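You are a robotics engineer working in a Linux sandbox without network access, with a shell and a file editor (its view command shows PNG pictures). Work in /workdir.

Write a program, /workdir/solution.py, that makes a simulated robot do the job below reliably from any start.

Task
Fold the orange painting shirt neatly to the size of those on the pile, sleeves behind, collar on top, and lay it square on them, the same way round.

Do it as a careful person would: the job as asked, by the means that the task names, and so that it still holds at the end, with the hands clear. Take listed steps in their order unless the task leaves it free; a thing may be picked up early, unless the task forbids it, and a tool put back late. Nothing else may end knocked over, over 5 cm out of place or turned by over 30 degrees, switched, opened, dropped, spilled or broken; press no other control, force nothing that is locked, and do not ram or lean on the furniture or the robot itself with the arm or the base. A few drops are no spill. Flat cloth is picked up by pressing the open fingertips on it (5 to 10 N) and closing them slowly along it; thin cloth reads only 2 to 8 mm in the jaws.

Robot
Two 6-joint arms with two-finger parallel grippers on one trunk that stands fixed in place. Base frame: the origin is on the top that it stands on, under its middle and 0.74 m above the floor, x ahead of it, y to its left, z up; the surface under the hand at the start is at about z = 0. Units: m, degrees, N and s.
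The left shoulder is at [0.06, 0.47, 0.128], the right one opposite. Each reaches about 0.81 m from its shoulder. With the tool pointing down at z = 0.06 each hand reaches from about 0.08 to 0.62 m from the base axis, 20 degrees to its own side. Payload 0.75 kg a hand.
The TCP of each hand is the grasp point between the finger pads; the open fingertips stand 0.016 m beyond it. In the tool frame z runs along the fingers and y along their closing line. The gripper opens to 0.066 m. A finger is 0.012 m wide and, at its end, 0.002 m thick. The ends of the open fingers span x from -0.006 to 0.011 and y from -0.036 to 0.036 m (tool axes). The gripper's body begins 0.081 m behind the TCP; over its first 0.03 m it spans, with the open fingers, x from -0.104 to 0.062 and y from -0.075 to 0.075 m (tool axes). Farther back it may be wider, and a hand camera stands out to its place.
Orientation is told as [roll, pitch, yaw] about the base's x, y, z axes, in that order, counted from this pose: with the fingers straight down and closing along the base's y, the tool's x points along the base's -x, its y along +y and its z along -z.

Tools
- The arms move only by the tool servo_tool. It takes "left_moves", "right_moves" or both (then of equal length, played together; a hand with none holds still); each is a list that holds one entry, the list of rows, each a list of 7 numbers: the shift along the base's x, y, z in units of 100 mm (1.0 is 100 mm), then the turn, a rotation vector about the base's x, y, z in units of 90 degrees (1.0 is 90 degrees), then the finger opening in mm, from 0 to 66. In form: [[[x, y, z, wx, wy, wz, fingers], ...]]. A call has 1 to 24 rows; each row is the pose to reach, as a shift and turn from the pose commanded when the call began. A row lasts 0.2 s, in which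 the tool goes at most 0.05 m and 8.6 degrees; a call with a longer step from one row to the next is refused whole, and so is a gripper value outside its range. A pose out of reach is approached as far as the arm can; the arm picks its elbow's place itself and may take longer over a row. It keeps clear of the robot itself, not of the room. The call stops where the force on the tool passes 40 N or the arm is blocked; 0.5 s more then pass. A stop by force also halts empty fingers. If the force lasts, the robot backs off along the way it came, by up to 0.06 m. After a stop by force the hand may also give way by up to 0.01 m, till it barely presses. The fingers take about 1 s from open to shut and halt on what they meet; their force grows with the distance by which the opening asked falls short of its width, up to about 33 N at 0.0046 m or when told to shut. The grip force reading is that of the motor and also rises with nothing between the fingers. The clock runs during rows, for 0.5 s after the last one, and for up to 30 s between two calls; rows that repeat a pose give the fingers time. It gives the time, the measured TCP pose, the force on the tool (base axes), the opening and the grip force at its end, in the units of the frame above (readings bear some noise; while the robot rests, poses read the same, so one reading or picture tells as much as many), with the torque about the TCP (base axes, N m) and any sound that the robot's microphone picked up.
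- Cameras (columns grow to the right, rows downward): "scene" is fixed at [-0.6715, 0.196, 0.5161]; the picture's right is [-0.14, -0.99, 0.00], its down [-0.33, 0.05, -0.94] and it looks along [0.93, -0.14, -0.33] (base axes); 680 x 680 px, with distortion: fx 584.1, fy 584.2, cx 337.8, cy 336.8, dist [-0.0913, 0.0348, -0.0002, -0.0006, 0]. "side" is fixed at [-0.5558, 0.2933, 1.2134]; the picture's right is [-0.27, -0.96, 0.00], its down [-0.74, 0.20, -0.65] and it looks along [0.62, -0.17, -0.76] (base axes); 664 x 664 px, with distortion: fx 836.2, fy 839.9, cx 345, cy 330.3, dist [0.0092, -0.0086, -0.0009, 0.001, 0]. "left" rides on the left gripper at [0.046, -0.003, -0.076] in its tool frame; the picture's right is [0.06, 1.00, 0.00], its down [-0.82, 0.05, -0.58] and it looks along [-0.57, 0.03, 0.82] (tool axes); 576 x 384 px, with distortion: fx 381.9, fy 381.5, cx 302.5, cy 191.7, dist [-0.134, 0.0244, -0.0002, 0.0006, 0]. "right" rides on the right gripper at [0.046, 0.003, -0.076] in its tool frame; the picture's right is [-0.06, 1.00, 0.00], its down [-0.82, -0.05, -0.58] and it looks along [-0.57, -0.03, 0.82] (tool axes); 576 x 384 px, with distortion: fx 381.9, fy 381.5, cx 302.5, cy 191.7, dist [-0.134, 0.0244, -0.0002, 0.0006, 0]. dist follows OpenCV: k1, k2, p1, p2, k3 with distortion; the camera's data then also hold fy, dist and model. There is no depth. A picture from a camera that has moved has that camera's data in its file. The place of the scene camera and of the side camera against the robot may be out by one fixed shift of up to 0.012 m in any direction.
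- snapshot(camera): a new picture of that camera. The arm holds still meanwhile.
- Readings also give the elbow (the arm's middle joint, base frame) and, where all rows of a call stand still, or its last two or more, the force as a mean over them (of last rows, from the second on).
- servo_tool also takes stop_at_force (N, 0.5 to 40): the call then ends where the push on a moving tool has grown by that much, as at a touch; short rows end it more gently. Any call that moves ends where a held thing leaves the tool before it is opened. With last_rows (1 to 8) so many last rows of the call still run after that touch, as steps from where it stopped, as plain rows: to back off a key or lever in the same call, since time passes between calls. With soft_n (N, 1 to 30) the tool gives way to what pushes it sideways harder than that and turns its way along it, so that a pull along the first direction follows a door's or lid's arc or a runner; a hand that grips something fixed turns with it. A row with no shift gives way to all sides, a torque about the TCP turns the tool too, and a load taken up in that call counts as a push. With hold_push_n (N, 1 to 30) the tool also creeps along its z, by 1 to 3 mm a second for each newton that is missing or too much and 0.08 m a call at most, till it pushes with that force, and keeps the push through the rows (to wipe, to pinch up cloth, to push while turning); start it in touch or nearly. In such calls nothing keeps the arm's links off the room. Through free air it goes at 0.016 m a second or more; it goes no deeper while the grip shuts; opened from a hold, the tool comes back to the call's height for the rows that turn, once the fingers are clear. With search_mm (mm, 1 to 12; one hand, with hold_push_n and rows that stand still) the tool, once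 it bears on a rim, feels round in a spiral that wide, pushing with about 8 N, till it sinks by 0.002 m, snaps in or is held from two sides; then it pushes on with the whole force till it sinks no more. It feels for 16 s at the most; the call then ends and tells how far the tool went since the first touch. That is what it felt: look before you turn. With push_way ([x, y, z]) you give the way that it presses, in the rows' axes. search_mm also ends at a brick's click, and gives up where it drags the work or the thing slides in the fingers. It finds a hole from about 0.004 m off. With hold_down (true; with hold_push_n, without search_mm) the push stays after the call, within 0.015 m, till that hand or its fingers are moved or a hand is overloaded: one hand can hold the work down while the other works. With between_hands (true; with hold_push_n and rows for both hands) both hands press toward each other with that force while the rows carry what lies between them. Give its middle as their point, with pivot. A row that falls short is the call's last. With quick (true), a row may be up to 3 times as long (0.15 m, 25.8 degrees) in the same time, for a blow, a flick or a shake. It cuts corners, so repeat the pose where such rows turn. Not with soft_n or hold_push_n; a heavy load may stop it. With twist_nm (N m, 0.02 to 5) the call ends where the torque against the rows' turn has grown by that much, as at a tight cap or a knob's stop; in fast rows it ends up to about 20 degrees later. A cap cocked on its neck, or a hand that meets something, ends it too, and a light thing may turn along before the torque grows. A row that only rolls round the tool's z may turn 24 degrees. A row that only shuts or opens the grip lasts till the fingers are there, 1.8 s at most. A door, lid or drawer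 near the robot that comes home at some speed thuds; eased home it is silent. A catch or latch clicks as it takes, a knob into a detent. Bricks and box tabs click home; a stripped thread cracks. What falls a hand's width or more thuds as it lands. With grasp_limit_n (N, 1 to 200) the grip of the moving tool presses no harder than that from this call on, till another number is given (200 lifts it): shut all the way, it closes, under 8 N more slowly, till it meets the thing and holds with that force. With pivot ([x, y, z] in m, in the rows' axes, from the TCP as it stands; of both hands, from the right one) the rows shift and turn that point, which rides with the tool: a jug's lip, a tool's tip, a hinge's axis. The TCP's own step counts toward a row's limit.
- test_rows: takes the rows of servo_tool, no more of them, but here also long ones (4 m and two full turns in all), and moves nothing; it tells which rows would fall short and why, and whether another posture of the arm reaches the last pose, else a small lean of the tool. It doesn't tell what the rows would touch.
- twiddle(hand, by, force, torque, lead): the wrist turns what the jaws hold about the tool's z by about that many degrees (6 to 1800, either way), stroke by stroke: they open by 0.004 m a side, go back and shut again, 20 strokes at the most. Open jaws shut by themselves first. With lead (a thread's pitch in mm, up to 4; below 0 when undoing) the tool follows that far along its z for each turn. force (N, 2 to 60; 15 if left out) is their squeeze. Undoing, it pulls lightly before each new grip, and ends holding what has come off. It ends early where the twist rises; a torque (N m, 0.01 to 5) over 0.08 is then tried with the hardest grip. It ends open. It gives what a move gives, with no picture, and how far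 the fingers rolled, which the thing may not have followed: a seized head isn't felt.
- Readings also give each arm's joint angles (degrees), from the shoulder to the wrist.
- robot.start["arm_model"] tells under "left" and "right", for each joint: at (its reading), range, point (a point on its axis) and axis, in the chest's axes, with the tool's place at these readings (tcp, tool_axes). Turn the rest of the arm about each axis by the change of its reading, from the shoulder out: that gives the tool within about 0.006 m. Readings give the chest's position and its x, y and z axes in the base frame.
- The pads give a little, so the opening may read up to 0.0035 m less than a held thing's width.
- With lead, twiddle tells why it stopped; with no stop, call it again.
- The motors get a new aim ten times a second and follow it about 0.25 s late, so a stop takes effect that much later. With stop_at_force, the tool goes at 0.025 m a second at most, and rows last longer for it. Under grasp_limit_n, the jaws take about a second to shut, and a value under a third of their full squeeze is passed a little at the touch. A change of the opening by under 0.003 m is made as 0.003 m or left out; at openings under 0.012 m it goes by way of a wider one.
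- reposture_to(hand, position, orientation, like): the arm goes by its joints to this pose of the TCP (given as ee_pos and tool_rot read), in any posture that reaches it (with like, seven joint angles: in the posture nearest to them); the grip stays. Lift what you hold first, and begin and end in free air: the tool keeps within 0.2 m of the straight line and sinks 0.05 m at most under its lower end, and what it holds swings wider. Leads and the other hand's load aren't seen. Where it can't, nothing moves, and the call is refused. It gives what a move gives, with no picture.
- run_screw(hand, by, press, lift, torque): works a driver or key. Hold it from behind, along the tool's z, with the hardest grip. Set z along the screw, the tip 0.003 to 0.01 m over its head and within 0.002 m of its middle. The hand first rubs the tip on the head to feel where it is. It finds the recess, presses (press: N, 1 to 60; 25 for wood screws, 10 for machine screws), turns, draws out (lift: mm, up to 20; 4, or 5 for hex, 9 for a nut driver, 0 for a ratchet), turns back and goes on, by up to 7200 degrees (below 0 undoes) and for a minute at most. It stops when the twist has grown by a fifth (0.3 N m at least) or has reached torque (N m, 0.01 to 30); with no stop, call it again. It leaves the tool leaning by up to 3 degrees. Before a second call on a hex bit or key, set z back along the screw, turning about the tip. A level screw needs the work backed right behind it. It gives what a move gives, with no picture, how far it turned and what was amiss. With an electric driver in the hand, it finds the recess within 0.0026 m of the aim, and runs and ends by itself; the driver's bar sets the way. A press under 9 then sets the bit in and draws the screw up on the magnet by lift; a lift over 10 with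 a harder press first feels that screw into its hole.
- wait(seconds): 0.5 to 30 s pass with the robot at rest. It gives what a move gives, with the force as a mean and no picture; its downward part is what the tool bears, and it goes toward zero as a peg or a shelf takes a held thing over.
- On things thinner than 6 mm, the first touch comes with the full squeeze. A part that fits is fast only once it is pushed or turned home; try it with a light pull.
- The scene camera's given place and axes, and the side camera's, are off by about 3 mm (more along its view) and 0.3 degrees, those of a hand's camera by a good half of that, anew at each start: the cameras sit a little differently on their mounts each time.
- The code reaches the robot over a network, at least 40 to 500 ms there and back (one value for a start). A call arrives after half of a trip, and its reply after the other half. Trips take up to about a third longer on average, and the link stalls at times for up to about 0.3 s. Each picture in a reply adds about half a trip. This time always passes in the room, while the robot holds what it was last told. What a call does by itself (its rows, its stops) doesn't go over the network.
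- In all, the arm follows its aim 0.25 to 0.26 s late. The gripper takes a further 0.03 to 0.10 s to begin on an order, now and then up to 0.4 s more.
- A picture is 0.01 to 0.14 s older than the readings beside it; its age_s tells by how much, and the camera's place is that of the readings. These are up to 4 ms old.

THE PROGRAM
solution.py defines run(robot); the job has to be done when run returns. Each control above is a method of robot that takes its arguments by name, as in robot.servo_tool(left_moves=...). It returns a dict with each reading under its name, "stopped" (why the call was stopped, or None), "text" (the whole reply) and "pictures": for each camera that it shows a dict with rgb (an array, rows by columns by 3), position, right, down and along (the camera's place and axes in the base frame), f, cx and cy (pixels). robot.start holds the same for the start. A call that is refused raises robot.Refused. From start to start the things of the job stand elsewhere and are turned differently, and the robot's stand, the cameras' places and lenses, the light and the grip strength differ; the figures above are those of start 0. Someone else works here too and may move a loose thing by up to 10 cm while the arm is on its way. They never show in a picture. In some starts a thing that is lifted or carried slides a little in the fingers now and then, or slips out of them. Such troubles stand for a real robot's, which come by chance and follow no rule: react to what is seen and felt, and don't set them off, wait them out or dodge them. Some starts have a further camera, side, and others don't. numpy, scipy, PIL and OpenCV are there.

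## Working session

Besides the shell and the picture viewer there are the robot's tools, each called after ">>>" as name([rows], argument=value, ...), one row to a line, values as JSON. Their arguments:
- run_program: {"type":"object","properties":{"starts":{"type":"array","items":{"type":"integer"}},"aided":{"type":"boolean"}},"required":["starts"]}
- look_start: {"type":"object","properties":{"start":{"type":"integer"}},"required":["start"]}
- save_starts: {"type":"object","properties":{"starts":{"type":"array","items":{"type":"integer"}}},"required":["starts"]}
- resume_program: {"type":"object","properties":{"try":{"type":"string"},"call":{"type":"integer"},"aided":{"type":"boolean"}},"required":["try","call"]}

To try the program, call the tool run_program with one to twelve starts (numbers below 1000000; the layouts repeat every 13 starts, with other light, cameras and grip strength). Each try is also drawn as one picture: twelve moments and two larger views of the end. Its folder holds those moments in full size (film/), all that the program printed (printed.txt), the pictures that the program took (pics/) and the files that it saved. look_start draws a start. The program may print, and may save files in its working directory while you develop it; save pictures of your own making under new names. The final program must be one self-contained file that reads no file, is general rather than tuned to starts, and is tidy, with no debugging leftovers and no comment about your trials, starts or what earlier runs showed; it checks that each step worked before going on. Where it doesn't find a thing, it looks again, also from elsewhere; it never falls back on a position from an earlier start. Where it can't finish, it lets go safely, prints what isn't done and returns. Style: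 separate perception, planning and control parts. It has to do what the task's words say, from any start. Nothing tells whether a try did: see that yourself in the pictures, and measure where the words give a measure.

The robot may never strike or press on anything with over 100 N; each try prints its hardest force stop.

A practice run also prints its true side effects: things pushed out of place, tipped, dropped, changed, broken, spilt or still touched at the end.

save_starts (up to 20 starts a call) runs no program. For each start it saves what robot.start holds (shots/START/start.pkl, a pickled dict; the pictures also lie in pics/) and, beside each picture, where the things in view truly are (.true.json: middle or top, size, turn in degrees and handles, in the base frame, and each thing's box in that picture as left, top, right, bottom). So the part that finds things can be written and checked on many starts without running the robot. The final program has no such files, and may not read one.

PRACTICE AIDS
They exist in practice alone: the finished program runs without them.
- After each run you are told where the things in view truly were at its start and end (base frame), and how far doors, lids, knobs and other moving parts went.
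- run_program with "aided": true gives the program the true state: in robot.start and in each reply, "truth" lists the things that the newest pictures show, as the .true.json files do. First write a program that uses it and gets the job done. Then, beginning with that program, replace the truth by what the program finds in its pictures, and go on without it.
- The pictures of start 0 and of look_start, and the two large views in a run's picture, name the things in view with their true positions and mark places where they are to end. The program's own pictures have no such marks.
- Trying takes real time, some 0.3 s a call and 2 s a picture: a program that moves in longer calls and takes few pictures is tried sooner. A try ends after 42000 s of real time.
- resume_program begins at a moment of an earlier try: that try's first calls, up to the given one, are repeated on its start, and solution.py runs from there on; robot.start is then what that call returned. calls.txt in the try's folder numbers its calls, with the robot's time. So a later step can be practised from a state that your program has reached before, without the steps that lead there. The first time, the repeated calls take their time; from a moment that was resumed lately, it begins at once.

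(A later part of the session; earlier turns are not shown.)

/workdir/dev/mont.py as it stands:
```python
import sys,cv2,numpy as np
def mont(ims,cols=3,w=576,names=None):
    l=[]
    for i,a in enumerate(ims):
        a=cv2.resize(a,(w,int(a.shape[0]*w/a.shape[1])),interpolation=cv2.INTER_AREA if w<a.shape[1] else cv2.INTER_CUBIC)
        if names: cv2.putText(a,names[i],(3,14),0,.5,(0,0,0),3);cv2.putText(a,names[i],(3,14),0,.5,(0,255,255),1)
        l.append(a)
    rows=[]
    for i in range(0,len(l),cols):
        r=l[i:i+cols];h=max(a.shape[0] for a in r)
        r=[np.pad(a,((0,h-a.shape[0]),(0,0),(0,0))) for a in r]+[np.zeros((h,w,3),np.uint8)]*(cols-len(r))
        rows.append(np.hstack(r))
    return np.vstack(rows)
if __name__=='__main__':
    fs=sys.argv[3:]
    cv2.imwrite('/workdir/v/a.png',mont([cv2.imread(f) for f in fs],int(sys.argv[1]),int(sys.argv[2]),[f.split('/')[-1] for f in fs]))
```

```bash
cd /workdir && cat src/40_job.py dev/x2.py dev/hooks.py dev/build.sh
```

```text
# ======================================================================================
# The job: look, act and check, step by step
# ======================================================================================


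class Job:
    def __init__(self, robot):
        self.arms = Arms(robot)
        self.bench = None
        self.cameras = {hand: self.arms.view(hand) for hand in HANDS}
        self.lookouts = {hand: Lookouts(view, self.arms.room) for hand, view in self.cameras.items()}
        self.expected = None

    def view_of(self, points, used, hands=HANDS):
        """A picture of as many of the points as one camera can see, from another posture than those used."""
        points = points.reshape(-1, 3)
        points = points[::len(points) // 300 + 1]
        offers = {hand: self.lookouts[hand].best(points, self.arms.posture[hand], used.get(hand, [])) for hand in hands}
        hand = max(offers, key=lambda hand: offers[hand][0])
        used.setdefault(hand, []).append(offers[hand][1])
        self.arms.take_up({hand: offers[hand][1]})
        return self.arms.view(hand)

    def search_pile(self):
        used = {}
        for spot in ([0.22, 0.25], [0.22, 0.25], [0.1, 0.2], [0.35, 0.3], [0.3, 0.1], [0.35, 0.45]):
            for hand in HANDS:
                area = np.multiply(spot, [1, SIDE[hand]]) + lattice([-0.2, -0.17], [0.2, 0.17], 0.03)
                pile = find_pile([self.view_of(at_height(area, 0), used, [hand])], USUAL_PILE_HEIGHT)
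                if pile:
                    return pile
        raise Trouble("the pile of folded shirts was not found")

    def calibrate(self):
        """Find the errors of the arms' readings on the pile's print; gives the views taken and the print's place."""
        for seed in range(3):
            flower = at_height(self.search_pile().frame.origin, USUAL_PILE_HEIGHT)
            postures = [calibration_postures(self.cameras[hand], flower, self.arms.room, seed) for hand in HANDS]
            views = []
            for pair in zip(*postures):
                self.arms.take_up(dict(zip(HANDS, pair)))
                views += [self.arms.view(hand) for hand in HANDS]
            errors, flower, agreeing = fit_joint_errors(views, flower)
            if all(sum(view.hand == hand for view in agreeing) >= 6 for hand in HANDS):
                self.arms.set_errors(errors)
                return agreeing, flower
        raise Trouble("the views of the pile do not agree")

    def settle_in(self):
        """Get to know the arms, the pile and the table."""
        views, flower = self.calibrate()
        for x, hand in itertools.product((-0.1, 0.5), HANDS):
            area = np.array([x, 0.2 * SIDE[hand]]) + lattice([-0.18, -0.08], [0.18, 0.08], 0.02)
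            views.append(self.view_of(at_height(area, 0), {}, [hand]))
        self.bench = Bench(find_pile(views, flower[2], flower[:2]) or self.search_pile(), find_table_ends(views))
        self.arms.room = Room(*self.bench.walls)
        self.expected = box([0.05, 0], [0.35, 0.35 * self.bench.side])

    def check_pile(self):
        """Look whether the pile has moved. False if its top is not to be seen."""
        pile, used = self.bench.pile, {}
        for margin in (0.02, 0.08, 0.14):
            points = at_height(MAP_XY[polygon_mask(pile.corners(margin))], pile.height)
            chest = find_chest(self.view_of(points, used, [self.bench.stacker]), pile.height, pile.frame.origin)
            if chest:
                pile.frame = chest
                return True
        return False

    def look(self, height=0.004):
        """The whole silhouette of the shirt."""
        self.check_pile()
        sight, used = Sight(self.bench, height), {}
        wanted = (depth_inside(polygon_mask(hull(self.expected))) > -0.02) & sight.ground
        for _ in range(7):
            sight.add(self.view_of(at_height(MAP_XY[wanted], height), used))
            wanted = sight.gaps()
            if wanted.sum() < 25:
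                break
        if sight.cloth is None:
            raise Trouble("the shirt was not found")
        self.expected = outline(sight.cloth)
        return sight

    def act(self, move):
        """Carry out a move; a pinch that misses is tried once more, pressing harder."""
        if not (self.arms.carry_out(move) or self.arms.carry_out(move, 0.003)):
            return False
        self.expected = move.outcome
        return True

    def let_go(self):
        """Put down what the hands still hold on the free half of the table, and lift them clear."""
        arms = self.arms
        holding = [hand for hand in HANDS if arms.holds(hand)]
        for hand in sorted(HANDS, key=lambda hand: (hand in holding, self.bench and hand == self.bench.folder)):
            try:
                if hand in holding and arms.opening[OTHER[hand]] > 0 and arms.tip(hand)[2] > 0.2:
                    arms.go({OTHER[hand]: PARKED})
                    spot = np.array([0.25, self.bench.side * (0.28 if hand == self.bench.folder else 0.15)])
                    arms.lead(hand, [at_height(spot * [1, 0.2], arms.tip(hand)[2]), at_height(spot, 0.05)])
                arms.open([hand], max(arms.opening[hand], 30))
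                if arms.tip(hand)[2] < 0.12:
                    arms.lead(hand, [at_height(arms.tip(hand), 0.13)])
            except Trouble:
                arms.open([hand], OPEN)

    def spread(self):
        """Work the shirt open until it lies flat on its front; gives its silhouette and how it lies."""
        bench, room, stretched = self.bench, self.arms.room, False
        for _ in range(12):
            sight = self.look()
            lie = recognise(sight)
            flat = Lie(lie.frame).refined(sight)
            if is_flat(sight, flat) and not sight.shows_print():
                return sight, flat
            move = plan_spreading(bench, room, sight, lie) if lie.misfit(sight) < 0.011 else None
            if move is None and not stretched:
                move = plan_stretching(bench, room, sight)
            stretched = move is not None
            if move is None:
                move = plan_drawing_out(bench, room, sight, lifting_corners(sight, lie))
            if move is None:
                raise Trouble("the shirt is out of reach")
            stretched &= self.act(move)
        raise Trouble("the shirt would not lie flat")

STARTS=[0,1,2,3,4,5,6,7,9,10,11,12]; LIMIT=4500
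def plan_half(bench,room,sight,lie,kind):
    mid=np.mean([lie.in_pattern(lie.place([.4,0])-f.beyond(lie.place([.4,0]))*f.ahead)[1] for f in lie.folds])
    ang=lie.folds[0].angle+wrap(lie.folds[1].angle+np.pi-lie.folds[0].angle)/2+np.pi/2; ang=lie.frame.angle+wrap(ang-lie.frame.angle,np.pi)
    fold=Frame(lie.place([.206,0]),ang); log('mid',mid)
    s,op,g,yaw={'a36':(.412,.036,.018,ang+np.pi/2),'a60':(.395,.06,.03,ang+np.pi/2),'x40':(.41,.036,0,ang),'x38':(.385,.04,0,ang)}[kind]
    w=folding_path(lie.place([[s,mid]]),fold,g,yaw,np.array([.03]))
    return Move(room,[bench.folder],w,op,lie.place(box([-.03,-.1],[.22,.1])),op,-.0*fold.ahead)
def plan_transfer(bench,room,chest,tail,kind,floor):
    pile=bench.pile; L=tail+FLOWER_TO_COLLAR
    g,way,op,yaw={'fold':([[-tail+.022,0]],[-1,0],.054,np.pi/2),'foldx':([[-tail+.028,0]],[-1,0],.05,0),
      'fold2':([[-tail+.022,.06],[-tail+.022,-.06]],[-1,0],.054,np.pi/2),'collar2':([[.125,.062],[.125,-.062]],[1,0],.054,np.pi/2),
      'side':([[.065,.065]],[0,1],.06,0)}[kind]
    g=np.array(g,float); way=np.array(way,float); twist=wrap(pile.frame.angle-chest.angle); hands=[bench.stacker]
    if kind=='side' and bench.side*pile.frame.to_table(g)[0,1]>bench.side*pile.frame.to_table(g*[1,-1])[0,1]: g*=[1,-1]; way*=-1
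    if len(g)==2:
        hands=[bench.folder,bench.stacker]; g=g[np.argsort(-bench.side*pile.frame.to_table(g)[:,1])]
    ga=0 if kind=='foldx' else op/2
    body=box([-tail,-.09],[FLOWER_TO_COLLAR,.09]); e=g-way*ga*.5
    lay=laying_path(e,e@way-(body@way).min(),way,.04,pile.height+.008); lay=at_height(pile.frame.to_table(lay[...,:2]),lay[...,2])
    w=lift_and_lay(at_height(chest.to_table(g),floor),chest.angle+yaw,twist,lay,2 if len(g)==1 else .12)
    return Move(room,hands,w,op,pile.corners(),op)
def top_of(job,poly,h,name):
    used={}
    for i in range(2):
        v=job.view_of(at_height(MAP_XY[depth_inside(polygon_mask(hull(poly)))>-.02],h),used)
        c=find_chest(v,h,poly.mean(0)); m=Frame(poly.mean(0),0)
        cv2.imwrite(f'm{Dev.calls:03d}_{name}.jpg',v.sample(at_height(m.to_table(lattice([-.2,-.2],[.2,.2],.0008)),h))[::-1,::-1,::-1])
        if c: break
    size=c and measure_top(v,c,h); log('TOP',name,c and (c.origin,np.degrees(c.angle),job.bench.pile.frame.to_local(c.origin),np.degrees(wrap(c.angle-job.bench.pile.frame.angle))),size); job.arms.view('side')
    return c,size
def run(robot):
    global BITE,LAY_SWEEP,LAY_SLANT,IRONING
    BITE=VAR('bite',[.02,.03]); LAY_SLANT=VAR('slant',[0,.2]); IRONING=VAR('iron',[0,.03]); LAY_SWEEP=VAR('sweep',[.04,.08])
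    half=VAR('half',['a36','a60','x40','x38']); tr=VAR('tr',[('fold','foldx'),('foldx','fold'),('fold2','side'),('collar2','fold'),('side','fold'),('fold','side')])
    job=Job(Proxy(robot)); job.settle_in(); bench,room=job.bench,job.arms.room
    for attempt in range(5):
        try:
            sight,lie=job.spread(); note(sight,'flat',lie)
            for sign in (-bench.side,bench.side):
                fold=side_fold(lie,sign,.182)
                if not job.act(plan_side_fold(bench,room,sight,lie,sign,fold)): raise Trouble('missed')
                sight=job.look(.008); lie=Lie(lie.frame,lie.folds+[fold],lie.strain).refined(sight).refined(sight); note(sight,'side',lie)
                log('halfwidths',[(-f.beyond(lie.place([[0,0],[.42,0]]))-FOLD_LOSS).round(3) for f in lie.folds])
            job.arms.view('side')
            m=plan_half(bench,room,sight,lie,half); job.act(m)
            c,size=top_of(job,m.outcome,.022,'packet')
            for kind,floor in zip(tr,(.002,bench.pile.height+.009)):
                if not c: break
                for kk in (kind,'fold','foldx','side'):
                    try: m=plan_transfer(bench,room,c,min(size[0],.08) if size else .05,kk,floor); break
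                    except Trouble: pass
                log('TRANSFER',kk); job.act(m); c,size=top_of(job,m.outcome,.06,'piled')
            return
        except Trouble: job.let_go()
        except TimeUp: return

# ---------------- dev hooks
import pickle, time, os, re, traceback
np.set_printoptions(precision=4, suppress=True, linewidth=220)
class Dev:
    calls=0; truth=None; state={}; f=None; t0=time.time()
def log(*a):
    if Dev.f is None: Dev.f=open('log.txt','a')
    print(*a,file=Dev.f,flush=True)
def shirt_truth():
    return next((t for t in Dev.truth or [] if 'painting' in t['name']),None)
def start_no(): return int(re.search(r'start(\d+)',os.getcwd()).group(1))
class Proxy:
    def __init__(s,r): s.r=r; s.start=r.start; s.Refused=r.Refused; Dev.truth=r.start.get('truth')
    def __getattr__(s,n):
        def f(**k):
            o=getattr(s.r,n)(**k); Dev.calls+=1
            if o.get('truth') and any('painting' in t['name'] for t in o['truth']): Dev.truth=o['truth']
            return o
        return f
def save_state(arms):
    d={k:v for k,v in arms.__dict__.items() if k not in('robot','room')}; d['room']=dict(arms.room.__dict__)
    pickle.dump((d,Dev.state),open(f'd/st{Dev.calls:03d}.pkl','wb'))
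def load_arms(robot,path):
    d,Dev.state=pickle.load(open(path,'rb')); a=Arms.__new__(Arms); a.__dict__.update(d); a.room=Room(); a.room.__dict__.update(d['room']); a.robot=robot
    Dev.calls=int(re.search(r'st(\d+)\.pkl',path).group(1)); return a
_send,_view=Arms.send,Arms.view
def send(self,tracks,openings,quick):
    try: _send(self,tracks,openings,quick)
    finally:
        o=self.reply
        x=[l for l in o['text'].split('\n') if not l.startswith(('left_','right_','clock','chest','left joints','right joints'))]
        for h in tracks:
            log(f"#{Dev.calls} t={o['clock']:.1f} r={time.time()-Dev.t0:.0f} {h[0]} n={len(tracks[h])}{'q' if quick else ''} tip",self.tip(h).round(3),'err',((self.tip(h,True)-self.tip(h))*1e3).round(1),'q',np.degrees(self.posture[h]).round().astype(int),'F',o[h+'_wrist_force'],'w',round(o[h+'_grip_width']*1e3,1),o[h+'_finger_force'],o['stopped'] or '',x or '')
        save_state(self)
def view(self,camera):
    v=_view(self,camera); d=dict(v.__dict__); d['rgb']=cv2.imencode('.png',v.rgb)[1]; d['truth']=Dev.truth
    pickle.dump(d,open(f'd/v{Dev.calls:03d}_{camera}.pkl','wb')); t=shirt_truth(); v.no=Dev.calls
    log(f'#{Dev.calls} view {camera}',*([t['own_corners'],t['neck'],t['lies_open'],t['top_z']] if t else []))
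    if hasattr(self,'mount'): save_state(self)
    return v
Arms.send,Arms.view=send,view
def show(rgb,name,marks=(),polys=()):
    a=cv2.resize(rgb,None,fx=2,fy=2,interpolation=cv2.INTER_LINEAR)
    for p in polys: cv2.polylines(a,[np.int32(to_cells(p)[:,::-1]*2+1)],True,(0,255,0),1)
    for m in marks: cv2.circle(a,tuple(np.int32(to_cells(m)[::-1]*2+1).tolist()),4,(0,255,255),-1)
    cv2.imwrite(f'm{Dev.calls:03d}_{name}.jpg',a[::-1,::-1,::-1])
def lie_polys(lie):
    m=lie.depth(MAP_XY)>0
    P=lie.place(around(PATTERN,.004))
    for f in lie.folds: P=np.where(f.beyond(P)[:,None]>0,f.mirror(P),P)
    return [P]
def draw(rgb,marks=(),polys=(),cloth=None,half=.33,z=2):
    a=cv2.resize(rgb,None,fx=z,fy=z,interpolation=cv2.INTER_LINEAR)
    for p in polys: cv2.polylines(a,[np.int32(to_cells(p)[:,::-1]*z+z/2)],True,(0,255,0),1)
    for m in marks: cv2.circle(a,tuple(np.int32(to_cells(m)[::-1]*z+z/2).tolist()),4,(0,255,255),-1)
    if cloth is not None:
        P=MAP_XY[cloth]; c=np.int32(to_cells((P.min(0)+P.max(0))/2)*z); n=int(half/CELL*z)
        a=np.pad(a,((n,n),(n,n),(0,0)))[c[0]:c[0]+2*n,c[1]:c[1]+2*n]
    return np.ascontiguousarray(a[::-1,::-1,::-1])
os.makedirs('d',exist_ok=True) if 'runs' in os.getcwd() else None

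def VAR(name,options,salt=0):
    """balanced choice by start number"""
    import zlib
    k=STARTS.index(start_no()) if start_no() in STARTS else start_no()%12
    p=np.random.default_rng(zlib.crc32(name.encode())+salt).permutation(12); v=options[p[k]%len(options)]; log('VAR',name,v); return v
STARTS=[]; LIMIT=5400
class TimeUp(Exception): pass
def note(sight,name,lie=None,marks=(),polys=()):
    cv2.imwrite(f'm{Dev.calls:03d}_{name}.jpg',draw(sight.rgb,marks,(lie_polys(lie) if lie else [])+list(polys),sight.cloth))
    if lie: log('LIE',name,'misfit',round(lie.misfit(sight)*1e3,1),'lack',round(lie.lack(sight).max()*1e3),lie.frame.origin,round(np.degrees(lie.frame.angle)),'strain',lie.strain.round(3),'folds',len(lie.folds),'print',sight.petals.sum())
_rec=recognise
def recognise(sight):
    lie=_rec(sight)
    if 'runs' in os.getcwd(): note(sight,'rec',lie)
    return lie
_look,_act,_co,_settle,_lg=Job.look,Job.act,Arms.carry_out,Job.settle_in,Job.let_go
def look(self,*a,**k):
    s=_look(self,*a,**k); Dev.state.update(bench=self.bench,expected=self.expected); save_state(self.arms)
    pickle.dump(([v.no for v in s.views],s.height,pack_bench(self.bench)),open(f'd/look{Dev.calls:03d}.pkl','wb')); return s
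def pack_bench(b): p=b.pile; return {**b.__dict__,'pile':(p.frame.origin,p.frame.angle,p.height,p.tail,p.width)}
def unpack_bench(d):
    b=Bench.__new__(Bench); b.__dict__.update(d); p=d['pile']; b.pile=Pile(Frame(*p[:2]),*p[2:]); return b
def save_state(arms):
    d={k:v for k,v in arms.__dict__.items() if k not in('robot','room')}; d['room']=dict(arms.room.__dict__)
    st=dict(Dev.state)
    if 'bench' in st: st['bench']=pack_bench(st['bench'])
    pickle.dump((d,st),open(f'd/st{Dev.calls:03d}.pkl','wb'))
_mi=Move.__init__
def mi(self,*a,**k):
    self.name=[f.name for f in traceback.extract_stack() if f.name.startswith('plan_')][0][5:]; self.waypoints=a[2]
    try: _mi(self,*a,**k)
    except Trouble as e: log('noplan',self.name,e); raise
Move.__init__=mi
def co(self,move,*a):
    if time.time()-Dev.t0>LIMIT: raise TimeUp()
    log('MOVE',move.name,round(move.cost,2),move.count,'from',move.waypoints[0][:,:3].round(3).tolist(),'to',move.waypoints[-1][:,:3].round(3).tolist(),a)
    r=_co(self,move,*a); log('held',r); Dev.last=move; return r
Arms.carry_out=co
def settle(self):
    _settle(self); b=self.bench; p=b.pile
    log('BENCH',b.back,b.front,b.walls,b.folder,p.corners().mean(0),np.degrees(p.frame.angle),p.height,p.tail,p.width,{h:np.degrees(e[:6]).round(1) for h,e in self.arms.errors.items()})
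def lg(self): log('LETGO',traceback.format_exc().split('\n')[-2]); _lg(self)
Job.look,Job.settle_in,Job.let_go=look,settle,lg
_pc=posture_costs
def posture_costs(hand,stroke,room,other):
    c,q=_pc(hand,stroke,room,other); bad=np.nonzero(~np.isfinite(c).any((1,2)))[0]
    if len(bad): log('blocked',hand,type(other).__name__,bad,stroke.points[bad[0]].round(3))
    return c,q
#!/bin/bash
cd /workdir
if [ $# = 0 ]; then cat src/*.py > solution.py; else cat src/*.py dev/hooks.py "$@" > solution.py; fi
cat src/*.py dev/hooks.py > dev/lib.py
python3 -m py_compile solution.py && echo built; date
```

```bash
cd /workdir && cat src/12_bench.py && cat dev/ld.py dev/fake.py dev/fakeall.sh dev/seq.py dev/py; cat /tmp/b.py
```

```text
# ======================================================================================
# Perception: the pile and the table
# ======================================================================================

USUAL_PILE_HEIGHT = 0.036
FLOWER_TO_COLLAR = 0.173
ROUND_CORNER = 0.008
TABLE_HALF_WIDTH = 0.55


def find_chest(view, height, near=None):
    """The frame of a folded shirt's top (from its flower toward its collar), or None."""
    flower = find_flower(view, height, near)
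    if flower is None:
        return None
    angles = np.radians(np.arange(0, 360, 2.5))
    rings = at_height(flower + np.arange(0.028, 0.042, 0.001)[:, None, None] * heading(angles), height)
    if view.sample(rings, clear_of_fingers(view)).min() < 255:
        return None
    petal = np.angle(-(view.sample(rings)[..., 1] * np.exp(8j * angles)).sum()) / 8
    frames = [Frame(flower, wrap(petal + i * np.pi / 4)) for i in range(8)]
    shoulders = lattice([0.075, -0.065], [0.14, 0.065], 0.005)
    shares = [is_orange(view.sample(at_height(frame.to_table(shoulders), height))).mean() for frame in frames]
    return frames[np.argmax(shares)] if max(shares) > 0.85 else None


def measure_top(view, chest, height):
    """How far a folded shirt reaches behind its flower and how wide it is; None unless it is seen whole."""
    local = lattice([-0.12, -0.15], [0.22, 0.15], CELL)
    points = at_height(chest.to_table(local), height)
    cloth = blobs(is_orange(view.sample(points)), 1)[0]
    clear = view.sample(points, clear_of_fingers(view)) == 255
    if not ndimage.binary_erosion(clear, iterations=2)[cloth].all():
        return None
    width = CELL * np.median(cloth[np.abs(local[:, 0, 0] - 0.1) < 0.03].sum(1))
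    return ROUND_CORNER - np.percentile(local[cloth][:, 0], 0.3), width


class Pile:
    """The folded shirts. Their frame lies at the top one's flower and heads toward its collar."""

    def __init__(self, frame, height, tail, width):
        self.frame, self.height, self.tail, self.width = frame, height, tail, width
        self.length = tail + FLOWER_TO_COLLAR

    def corners(self, margin=0.0):
        half = self.width / 2 + margin
        return self.frame.to_table(box([-self.tail - margin, -half], [FLOWER_TO_COLLAR + margin, half]))

    def distance(self, xy):
        middle = [(FLOWER_TO_COLLAR - self.tail) / 2, 0]
        excess = np.abs(self.frame.to_local(xy) - middle) - [self.length / 2, self.width / 2]
        return norm(np.maximum(excess, 0)) + np.minimum(excess.max(-1), 0)

    def shadow(self, view, height):
        """The cells of the plane at that height which the pile covers or hides from the camera."""
        corners, camera = self.corners(0.014), view.position
        cast = camera[:2] + (corners - camera[:2]) * (camera[2] - height) / (camera[2] - self.height)
        return polygon_mask(hull(np.vstack([corners, cast])))


def find_pile(views, height, near=None):
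    """The pile, placed by the view that looks most steeply down on it, or None."""
    found = []
    for view in views:
        chest = find_chest(view, height, near)
        size = chest and measure_top(view, chest, height)
        if size and 0.02 < size[0] < 0.1 and 0.14 < size[1] < 0.25:
            found.append((unit(view.position - at_height(chest.origin, height))[2], chest, size))
    if not found:
        return None
    _, chest, _ = max(found, key=lambda entry: entry[0])
    return Pile(chest, height, *np.percentile([size for _, _, size in found], 25, axis=0))


def find_table_ends(views):
    """The x of the table's back and front ends, each with whether a wall may stand there."""
    steps, counts, falls = (np.zeros(MAP_SHAPE[0]) for _ in range(3))
    points, rows = at_height(MAP_XY, 0), MAP_XY[:, 0, 0]
    for view in views:
        rgb = view.sample(points)
        usable = (view.sample(points, clear_of_fingers(view)) == 255) & ~is_orange(rgb)
        usable &= (unit(view.position - points)[..., 2] > 0.5) & (np.abs(MAP_XY[..., 1]) < 0.4)
        usable = morph(usable, cv2.MORPH_ERODE, 10)
        shade = cv2.blur(np.log(rgb.mean(-1) + 8), (9, 1))
        steps += (usable & (np.ptp([np.roll(shade, i, 0) for i in range(-3, 4)], axis=0) > 0.1)).sum(1)
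        falls += (usable & (np.abs(np.roll(shade, 8, 0) - np.roll(shade, -8, 0)) > 0.5)).sum(1)
        counts += usable.sum(1)
    steps, falls = steps / (counts + 10), falls / (counts + 10)
    ends = []
    for outward in (np.nonzero(rows < -0.02)[0][::-1], np.nonzero(rows > 0.3)[0]):
        edge = outward[steps[outward] > 0.6]
        if len(edge):
            edge = edge[np.abs(edge - edge[0]) <= 8]
            ends.append((rows[edge].mean(), falls[edge].mean() < 0.5))
        else:
            ends.append((rows[[outward[0], *outward[counts[outward] > 30]][-1]], True))
    return ends


class Bench:
    """The table with the pile. The folder is the hand on the free half, the stacker the one beside the pile."""

    def __init__(self, pile, ends):
        self.pile = pile
        (self.back, wall_behind), (self.front, wall_ahead) = ends
        self.walls = self.back - (0 if wall_behind else 0.2), self.front + (0 if wall_ahead else 0.25)
        self.folder = "left" if pile.corners().mean(0)[1] < 0 else "right"
        self.stacker = OTHER[self.folder]
        self.side = SIDE[self.folder]

    def on_table(self, xy):
        """How far points lie inside the table's rim."""
        x, y = np.moveaxis(xy, -1, 0)
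        return np.minimum(np.minimum(x - self.back, self.front - x), TABLE_HALF_WIDTH - np.abs(y))

    def clearance(self, xy):
        """How far points are from what stands on the table or beside it."""
        return np.min([norm(xy) - MAST_FOOT, self.pile.distance(xy) - 0.012,
                       xy[..., 0] - self.walls[0], self.walls[1] - xy[..., 0],
                       *[norm(xy - SHOULDER[hand][:2]) - ARM_FOOT for hand in HANDS]], 0)


import sys,glob,pickle,os
sys.path.insert(0,'/workdir/dev')
from lib import *
from mont import mont
def ldv(f):
    d=pickle.load(open(f,'rb')); v=View.__new__(View); v.__dict__.update(d); v.rgb=cv2.imdecode(d['rgb'],1); return v
def vw(run,k,n): return ldv(glob.glob(f'/workdir/runs/{run:03d}_start{k}/d/v{n:03d}_*.pkl')[0])
def patch(v,c,ang,w,h,z=.004,s=.001):
    """picture up = heading ang"""
    i,j=np.indices((int(h/s),int(w/s))); u=heading(ang)
    P=np.asarray(c)[:2]+((h/2-i*s)[...,None])*u+((w/2-j*s)[...,None])*across(u)
    return v.sample(at_height(P,z))[...,::-1].copy()
def grid(a,step=50):
    a=a.copy(); a[::step,::3]=(0,255,255); a[::3,::step]=(0,255,255); return a
def sight_of(run,k,n):
    nos,h,b=pickle.load(open(f'/workdir/runs/{run:03d}_start{k}/d/look{n:03d}.pkl','rb'))
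    s=Sight(unpack_bench(b),h)
    for i in nos: s.add(vw(run,k,i))
    return s
def looks(run):
    import re
    return sorted((int(re.search(r'start(\d+)',f).group(1)),int(re.search(r'look(\d+)',f).group(1))) for f in glob.glob(f'/workdir/runs/{run:03d}_start*/d/look*.pkl'))
def cached(run):
    """(k,n,sight,truth) for all looks"""
    import zlib
    out=[]; os.makedirs('/tmp/c',exist_ok=True)
    for k,n in looks(run):
        f=f'/tmp/c/{run}_{k}_{n}.z'
        if not os.path.exists(f):
            s=sight_of(run,k,n); t=next((t for t in s.views[-1].truth or [] if 'painting' in t['name']),None)
            open(f,'wb').write(zlib.compress(pickle.dumps((s.rgb,s.quality.astype(np.float16),s.height,pack_bench(s.bench),t)),1))
        rgb,q,h,b,t=pickle.loads(zlib.decompress(open(f,'rb').read()))
        s=Sight(unpack_bench(b),h); s.rgb=rgb; s.quality=q.astype(float); s.trace_cloth()
        yield k,n,s,t
"""kinematic stand-in for the robot with painted pictures and scripted cloth, to catch crashes before a run"""
import sys,os,pickle,json,numpy as np,shutil,cv2,glob,time
from scipy.spatial.transform import Rotation as Ro
k=int(sys.argv[1]); st=pickle.load(open(f'/workdir/shots/{k}/start.pkl','rb')); T=[t for f in glob.glob(f'/workdir/shots/{k}/pics/*.true.json')+glob.glob(f'/workdir/shots/{k+13}/pics/*.true.json') for t in json.load(open(f))['things']]
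d=f'/tmp/runs/fake_start{k}'; shutil.rmtree(d,ignore_errors=True); os.makedirs(d); os.chdir(d)
sys.path.insert(0,'/workdir'); import solution as S
from solution import Frame,box,heading,norm,at_height
p=max([t for t in T if 'folded' in t['name']],key=lambda t:t['centre'][2]); a=np.radians(p['yaw']+90); PILE=Frame(np.array(p['centre'][:2])-.0645*heading(a),a)
heap=np.array([t for t in T if 'painting' in t['name']][0]['centre'][:2]); side=-np.sign(p['centre'][1])
front={1:.6,7:.59,2:.455,5:.4,6:.47,11:.46,12:.4}.get(k%13,.645)
def fill(im,P,c): cv2.fillPoly(im,[np.int32((S.to_cells(P)[:,::-1]*2+.5)*8)],c,cv2.LINE_AA,3)
OR=(190,95,55,255)
def flower(im,f,cut=-.056):
    fill(im,f.to_table(box([cut,-.06],[.056,.06])),(225,220,205,255)); t=np.arange(16)*np.pi/8
    fill(im,f.to_table(heading(t)*np.tile([.047,.027],8)[:,None]),(80,85,158,255)); fill(im,f.to_table(heading(t)*.011),(230,170,40,255))
base=np.full((980,1320,4),(195,195,185,255),np.uint8)
fill(base,box([front,-1],[1,1]),(150,143,140,255) if side>0 else (60,58,55,255)); fill(base,box([-1,-1],[front-.7,1]),(150,143,140,255) if side<0 else (60,58,55,255))
top=np.zeros_like(base); fill(top,PILE.to_table(box([-.04,-.089],[.173,.089])),OR); flower(top,PILE,-.04)
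class W: last=None; im=None; frame=None; folds=[]; n=0; h=.036
def world():
    m=getattr(S.Dev,'last',None)
    if W.im is not None and m is W.last: return W.im
    W.last=m; W.im=im=base.copy()
    def paint(lie): im[cv2.resize((lie.depth(S.MAP_XY)>0).astype(np.uint8),None,fx=2,fy=2)>0]=OR
    if m is None: t=np.arange(9)*.7; fill(im,heap+heading(t+k)*np.array([.13,.09,.1,.08,.11,.09,.1,.11,.08])[:,None],OR)
    elif m.name=='drawing_out':
        o=m.outcome; f=Frame((o[1]+o[2])/2,S.bearing(o[1]-o[0])); fill(im,f.to_table([[.01,0],[-.15,.07],[-.38,.06],[-.46,0],[-.36,-.07],[-.15,-.07]]),OR)
    elif m.name=='stretching':
        A,B=m.waypoints[-1][:,:2]; n=S.unit((A+B)/2-m.outcome.mean(0)); sg=np.sign(S.across(A-B)@n)
        h,c=S.HEM_CORNER*[1,sg],S.COLLAR_TIP*[1,-sg]; ang=S.bearing(A-B)-S.bearing(c-h); paint(S.Lie(Frame(Frame(B,ang).to_table(-h),ang),[Frame(A+.006*n,S.bearing(n))]))
    elif m.name=='spreading':
        o=m.outcome; W.frame=Frame((o[0]+o[-1])/2,S.bearing(o[8]-(o[0]+o[-1])/2)); W.folds=[]; paint(S.Lie(W.frame)); W.n+=1
        if W.n==1: flower(im,Frame(W.frame.to_table([.267,0]),W.frame.angle))
    elif m.name=='side_fold':
        sg=np.sign(W.frame.to_local(m.waypoints[0][0,:2])[1]); W.folds.append(S.side_fold(S.Lie(W.frame),sg,.182)); paint(S.Lie(W.frame,W.folds))
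    elif m.name.startswith('half'):
        f=Frame(W.frame.to_table([.145,0]),W.frame.angle+np.pi); fill(im,f.to_table(box([-.055,-.09],[.165,.09])),OR); flower(im,f,-.055)
    else: W.h=.06
    return im
RAYS={}
def render(p):
    key=p['rgb'].shape
    if key not in RAYS:
        px=np.stack(np.meshgrid(np.arange(key[1]),np.arange(key[0])),-1).reshape(-1,1,2).astype(np.float32)
        u=cv2.undistortPoints(px,np.array([[p['f'],0,p['cx']],[0,p['fy'],p['cy']],[0,0,1]]),np.array(p['dist'],float)); RAYS[key]=at_height(u.reshape(*key[:2],2),1)
    r=RAYS[key]@np.array([p['right'],p['down'],p['along']]); c=np.array(p['position']); w=world()
    def at(im,z): return cv2.remap(im,np.float32(S.to_cells(c+r*((z-c[2])/np.minimum(r[...,2:],-1e-3)))[...,::-1]*2+.5),None,cv2.INTER_LINEAR,borderMode=cv2.BORDER_REPLICATE)
    a,b=at(w,.002),at(top,W.h); return np.where(b[...,3:]>250,b[...,:3],a[...,:3])
class R:
    start=st; Refused=ValueError; t=0
    P={h:np.array(st[h+'_ee_pos']) for h in S.HANDS}; A={h:Ro.from_euler('xyz',st[h+'_tool_rot'],degrees=True).as_matrix()@S.TOOL_DOWN for h in S.HANDS}
    P0=dict(P);A0=dict(A);last={k:v for k,v in st.items() if k!='pictures'}; rng=np.random.default_rng(k)
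    def servo_tool(s,**k):
        o=dict(s.last); o['stopped']=None; cut=None
        shut=[h for h in S.HANDS if h+'_moves' in k and k[h+'_moves'][0][0][6]==0 and o[h+'_grip_width']>0]
        if shut and s.rng.random()<float(os.environ.get('SLIP',0)): cut=1+s.rng.integers(sum(r[6]==0 for r in k[shut[0]+'_moves'][0]))
        for h in S.HANDS:
            if h+'_moves' in k:
                r=np.array(k[h+'_moves'][0]);n=len(r);assert n<=24 and np.isfinite(r).all() and 0<=r[:,6].min() and r[:,6].max()<=66
                z=np.vstack([np.zeros(7),r]); f=3 if k.get('quick') else 1; Q=Ro.from_rotvec(z[:,3:6]*np.pi/2)
                assert norm(np.diff(z[:,:3],axis=0)).max()<=.5*f and (Q[1:]*Q[:-1].inv()).magnitude().max()<np.radians(8.6*f)
                r=r[:cut]; s.P[h]=s.P[h]+r[-1,:3]/10; s.A[h]=Ro.from_rotvec(r[-1,3:6]*np.pi/2).as_matrix()@s.A[h]
                q=S.joints_for(h,s.P[h],s.A[h])[0]
                o[h+'_ee_pos']=s.P[h];o[h+'_tool_rot']=Ro.from_matrix(s.A[h]@S.TOOL_DOWN).as_euler('xyz',degrees=True);o[h+'_grip_width']=max(r[-1,6]/1e3,.003)
        if cut: o['stopped']='slip'; o[shut[s.rng.integers(len(shut))]+'_grip_width']=0.
        s.t+=n*.2+.8;o['clock']=s.t;s.last=o;return o
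    def snapshot(s,camera):
        p=dict(st['pictures'][camera]);s.t+=.2
        if camera in s.P:
            M=s.A[camera]@s.A0[camera].T;p['position']=s.P[camera]+M@(p['position']-s.P0[camera])
            for a in('right','down','along'):p[a]=M@p[a]
            p['rgb']=render(p)
        return {'pictures':{camera:p}}
S.LIMIT=int(os.environ.get('LIMIT',70))
S.sag=lambda hand,q: 0*q
t=time.time(); S.run(R()); print(k,'ok',round(time.time()-t))
#!/bin/bash
export OMP_NUM_THREADS=1 OPENBLAS_NUM_THREADS=1
cd /workdir; echo ${@:-0 1 2 3 4 5 6 7 8 9 10 11 12} | xargs -n1 -P2 python3 dev/fake.py 2>&1 | tail -40 | tr '\n' ';' | sed 's/; /\n /g'; echo
import sys,glob,cv2,numpy as np
sys.path.insert(0,'/workdir/dev')
from mont import mont
run=int(sys.argv[1]); cols=int(sys.argv[2]); w=int(sys.argv[3]); out=[]
for k in sys.argv[4:]:
    fs=sorted(glob.glob(f'/workdir/runs/{run:03d}_start{k}/m*.jpg'))
    if fs: out.append(mont([cv2.imread(f) for f in fs],cols,w,[k+':'+f.split('/')[-1][1:-4] for f in fs]))
cv2.imwrite('/workdir/v/a.png',np.vstack(out))
#!/bin/bash
rm -f /workdir/v/a.png; PYTHONPATH=$PYTHONPATH:/workdir/dev exec python3 "$@"
import numpy as np
np.set_printoptions(precision=2,suppress=True,linewidth=200)
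R=np.load('/tmp/rows.npy'); print(len(R))
k,n,e,d,m1,m2,m3,a,b,cs,ts,hs,ss,shi,shj=R.T[:15]
sc=1e3*(m1+m2+m3+.01*np.abs(a)+.02*np.abs(b)+.15*np.abs(d-.335))+10*(1-cs)+6*ts+6*ss+20*np.maximum(.4-shi,0)
for key in sorted(set(zip(k,n))):
    I=np.nonzero((k==key[0])&(n==key[1]))[0]; i=I[np.argmin(sc[I])]; g=I[e[I]<.05]; gi=g[np.argmin(sc[g])] if len(g) else None
    if sc[i]<42 or gi is not None and sc[gi]<55: print(int(key[0]),int(key[1]),'OK ' if e[i]<.05 else 'BAD',round(sc[i]),round(e[i]*1e3),round(d[i]*1e3),(R[i,4:7]*1e3).round(),np.degrees(R[i,7:9]),R[i,9:15],'' if gi in(None,i) else round(sc[gi]))
```

View /workdir/start0/pics/000_side.png

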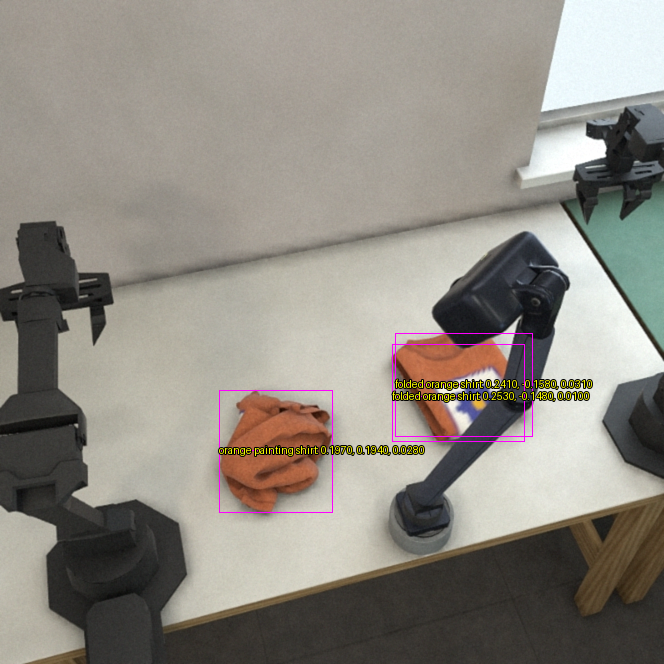

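```bash
cd /workdir && dev/py dev/seq.py 7 8 240 0 1 2 3 4 5 && ls /tmp/*.py /tmp/c | head -30
```

```text
/tmp/a.py
/tmp/b.py
/tmp/ft.py
/tmp/t1.py

/tmp/c:
7_0_106.z
7_0_118.z
7_0_126.z
7_0_137.z
7_0_148.z
7_0_42.z
7_0_51.z
7_0_64.z
7_0_72.z
7_0_80.z
7_0_89.z
7_0_97.z
7_10_107.z
7_10_119.z
7_10_129.z
7_10_137.z
7_10_145.z
7_10_155.z
7_10_163.z
7_10_172.z
7_10_180.z
7_10_189.z
7_10_98.z
7_11_106.z
```

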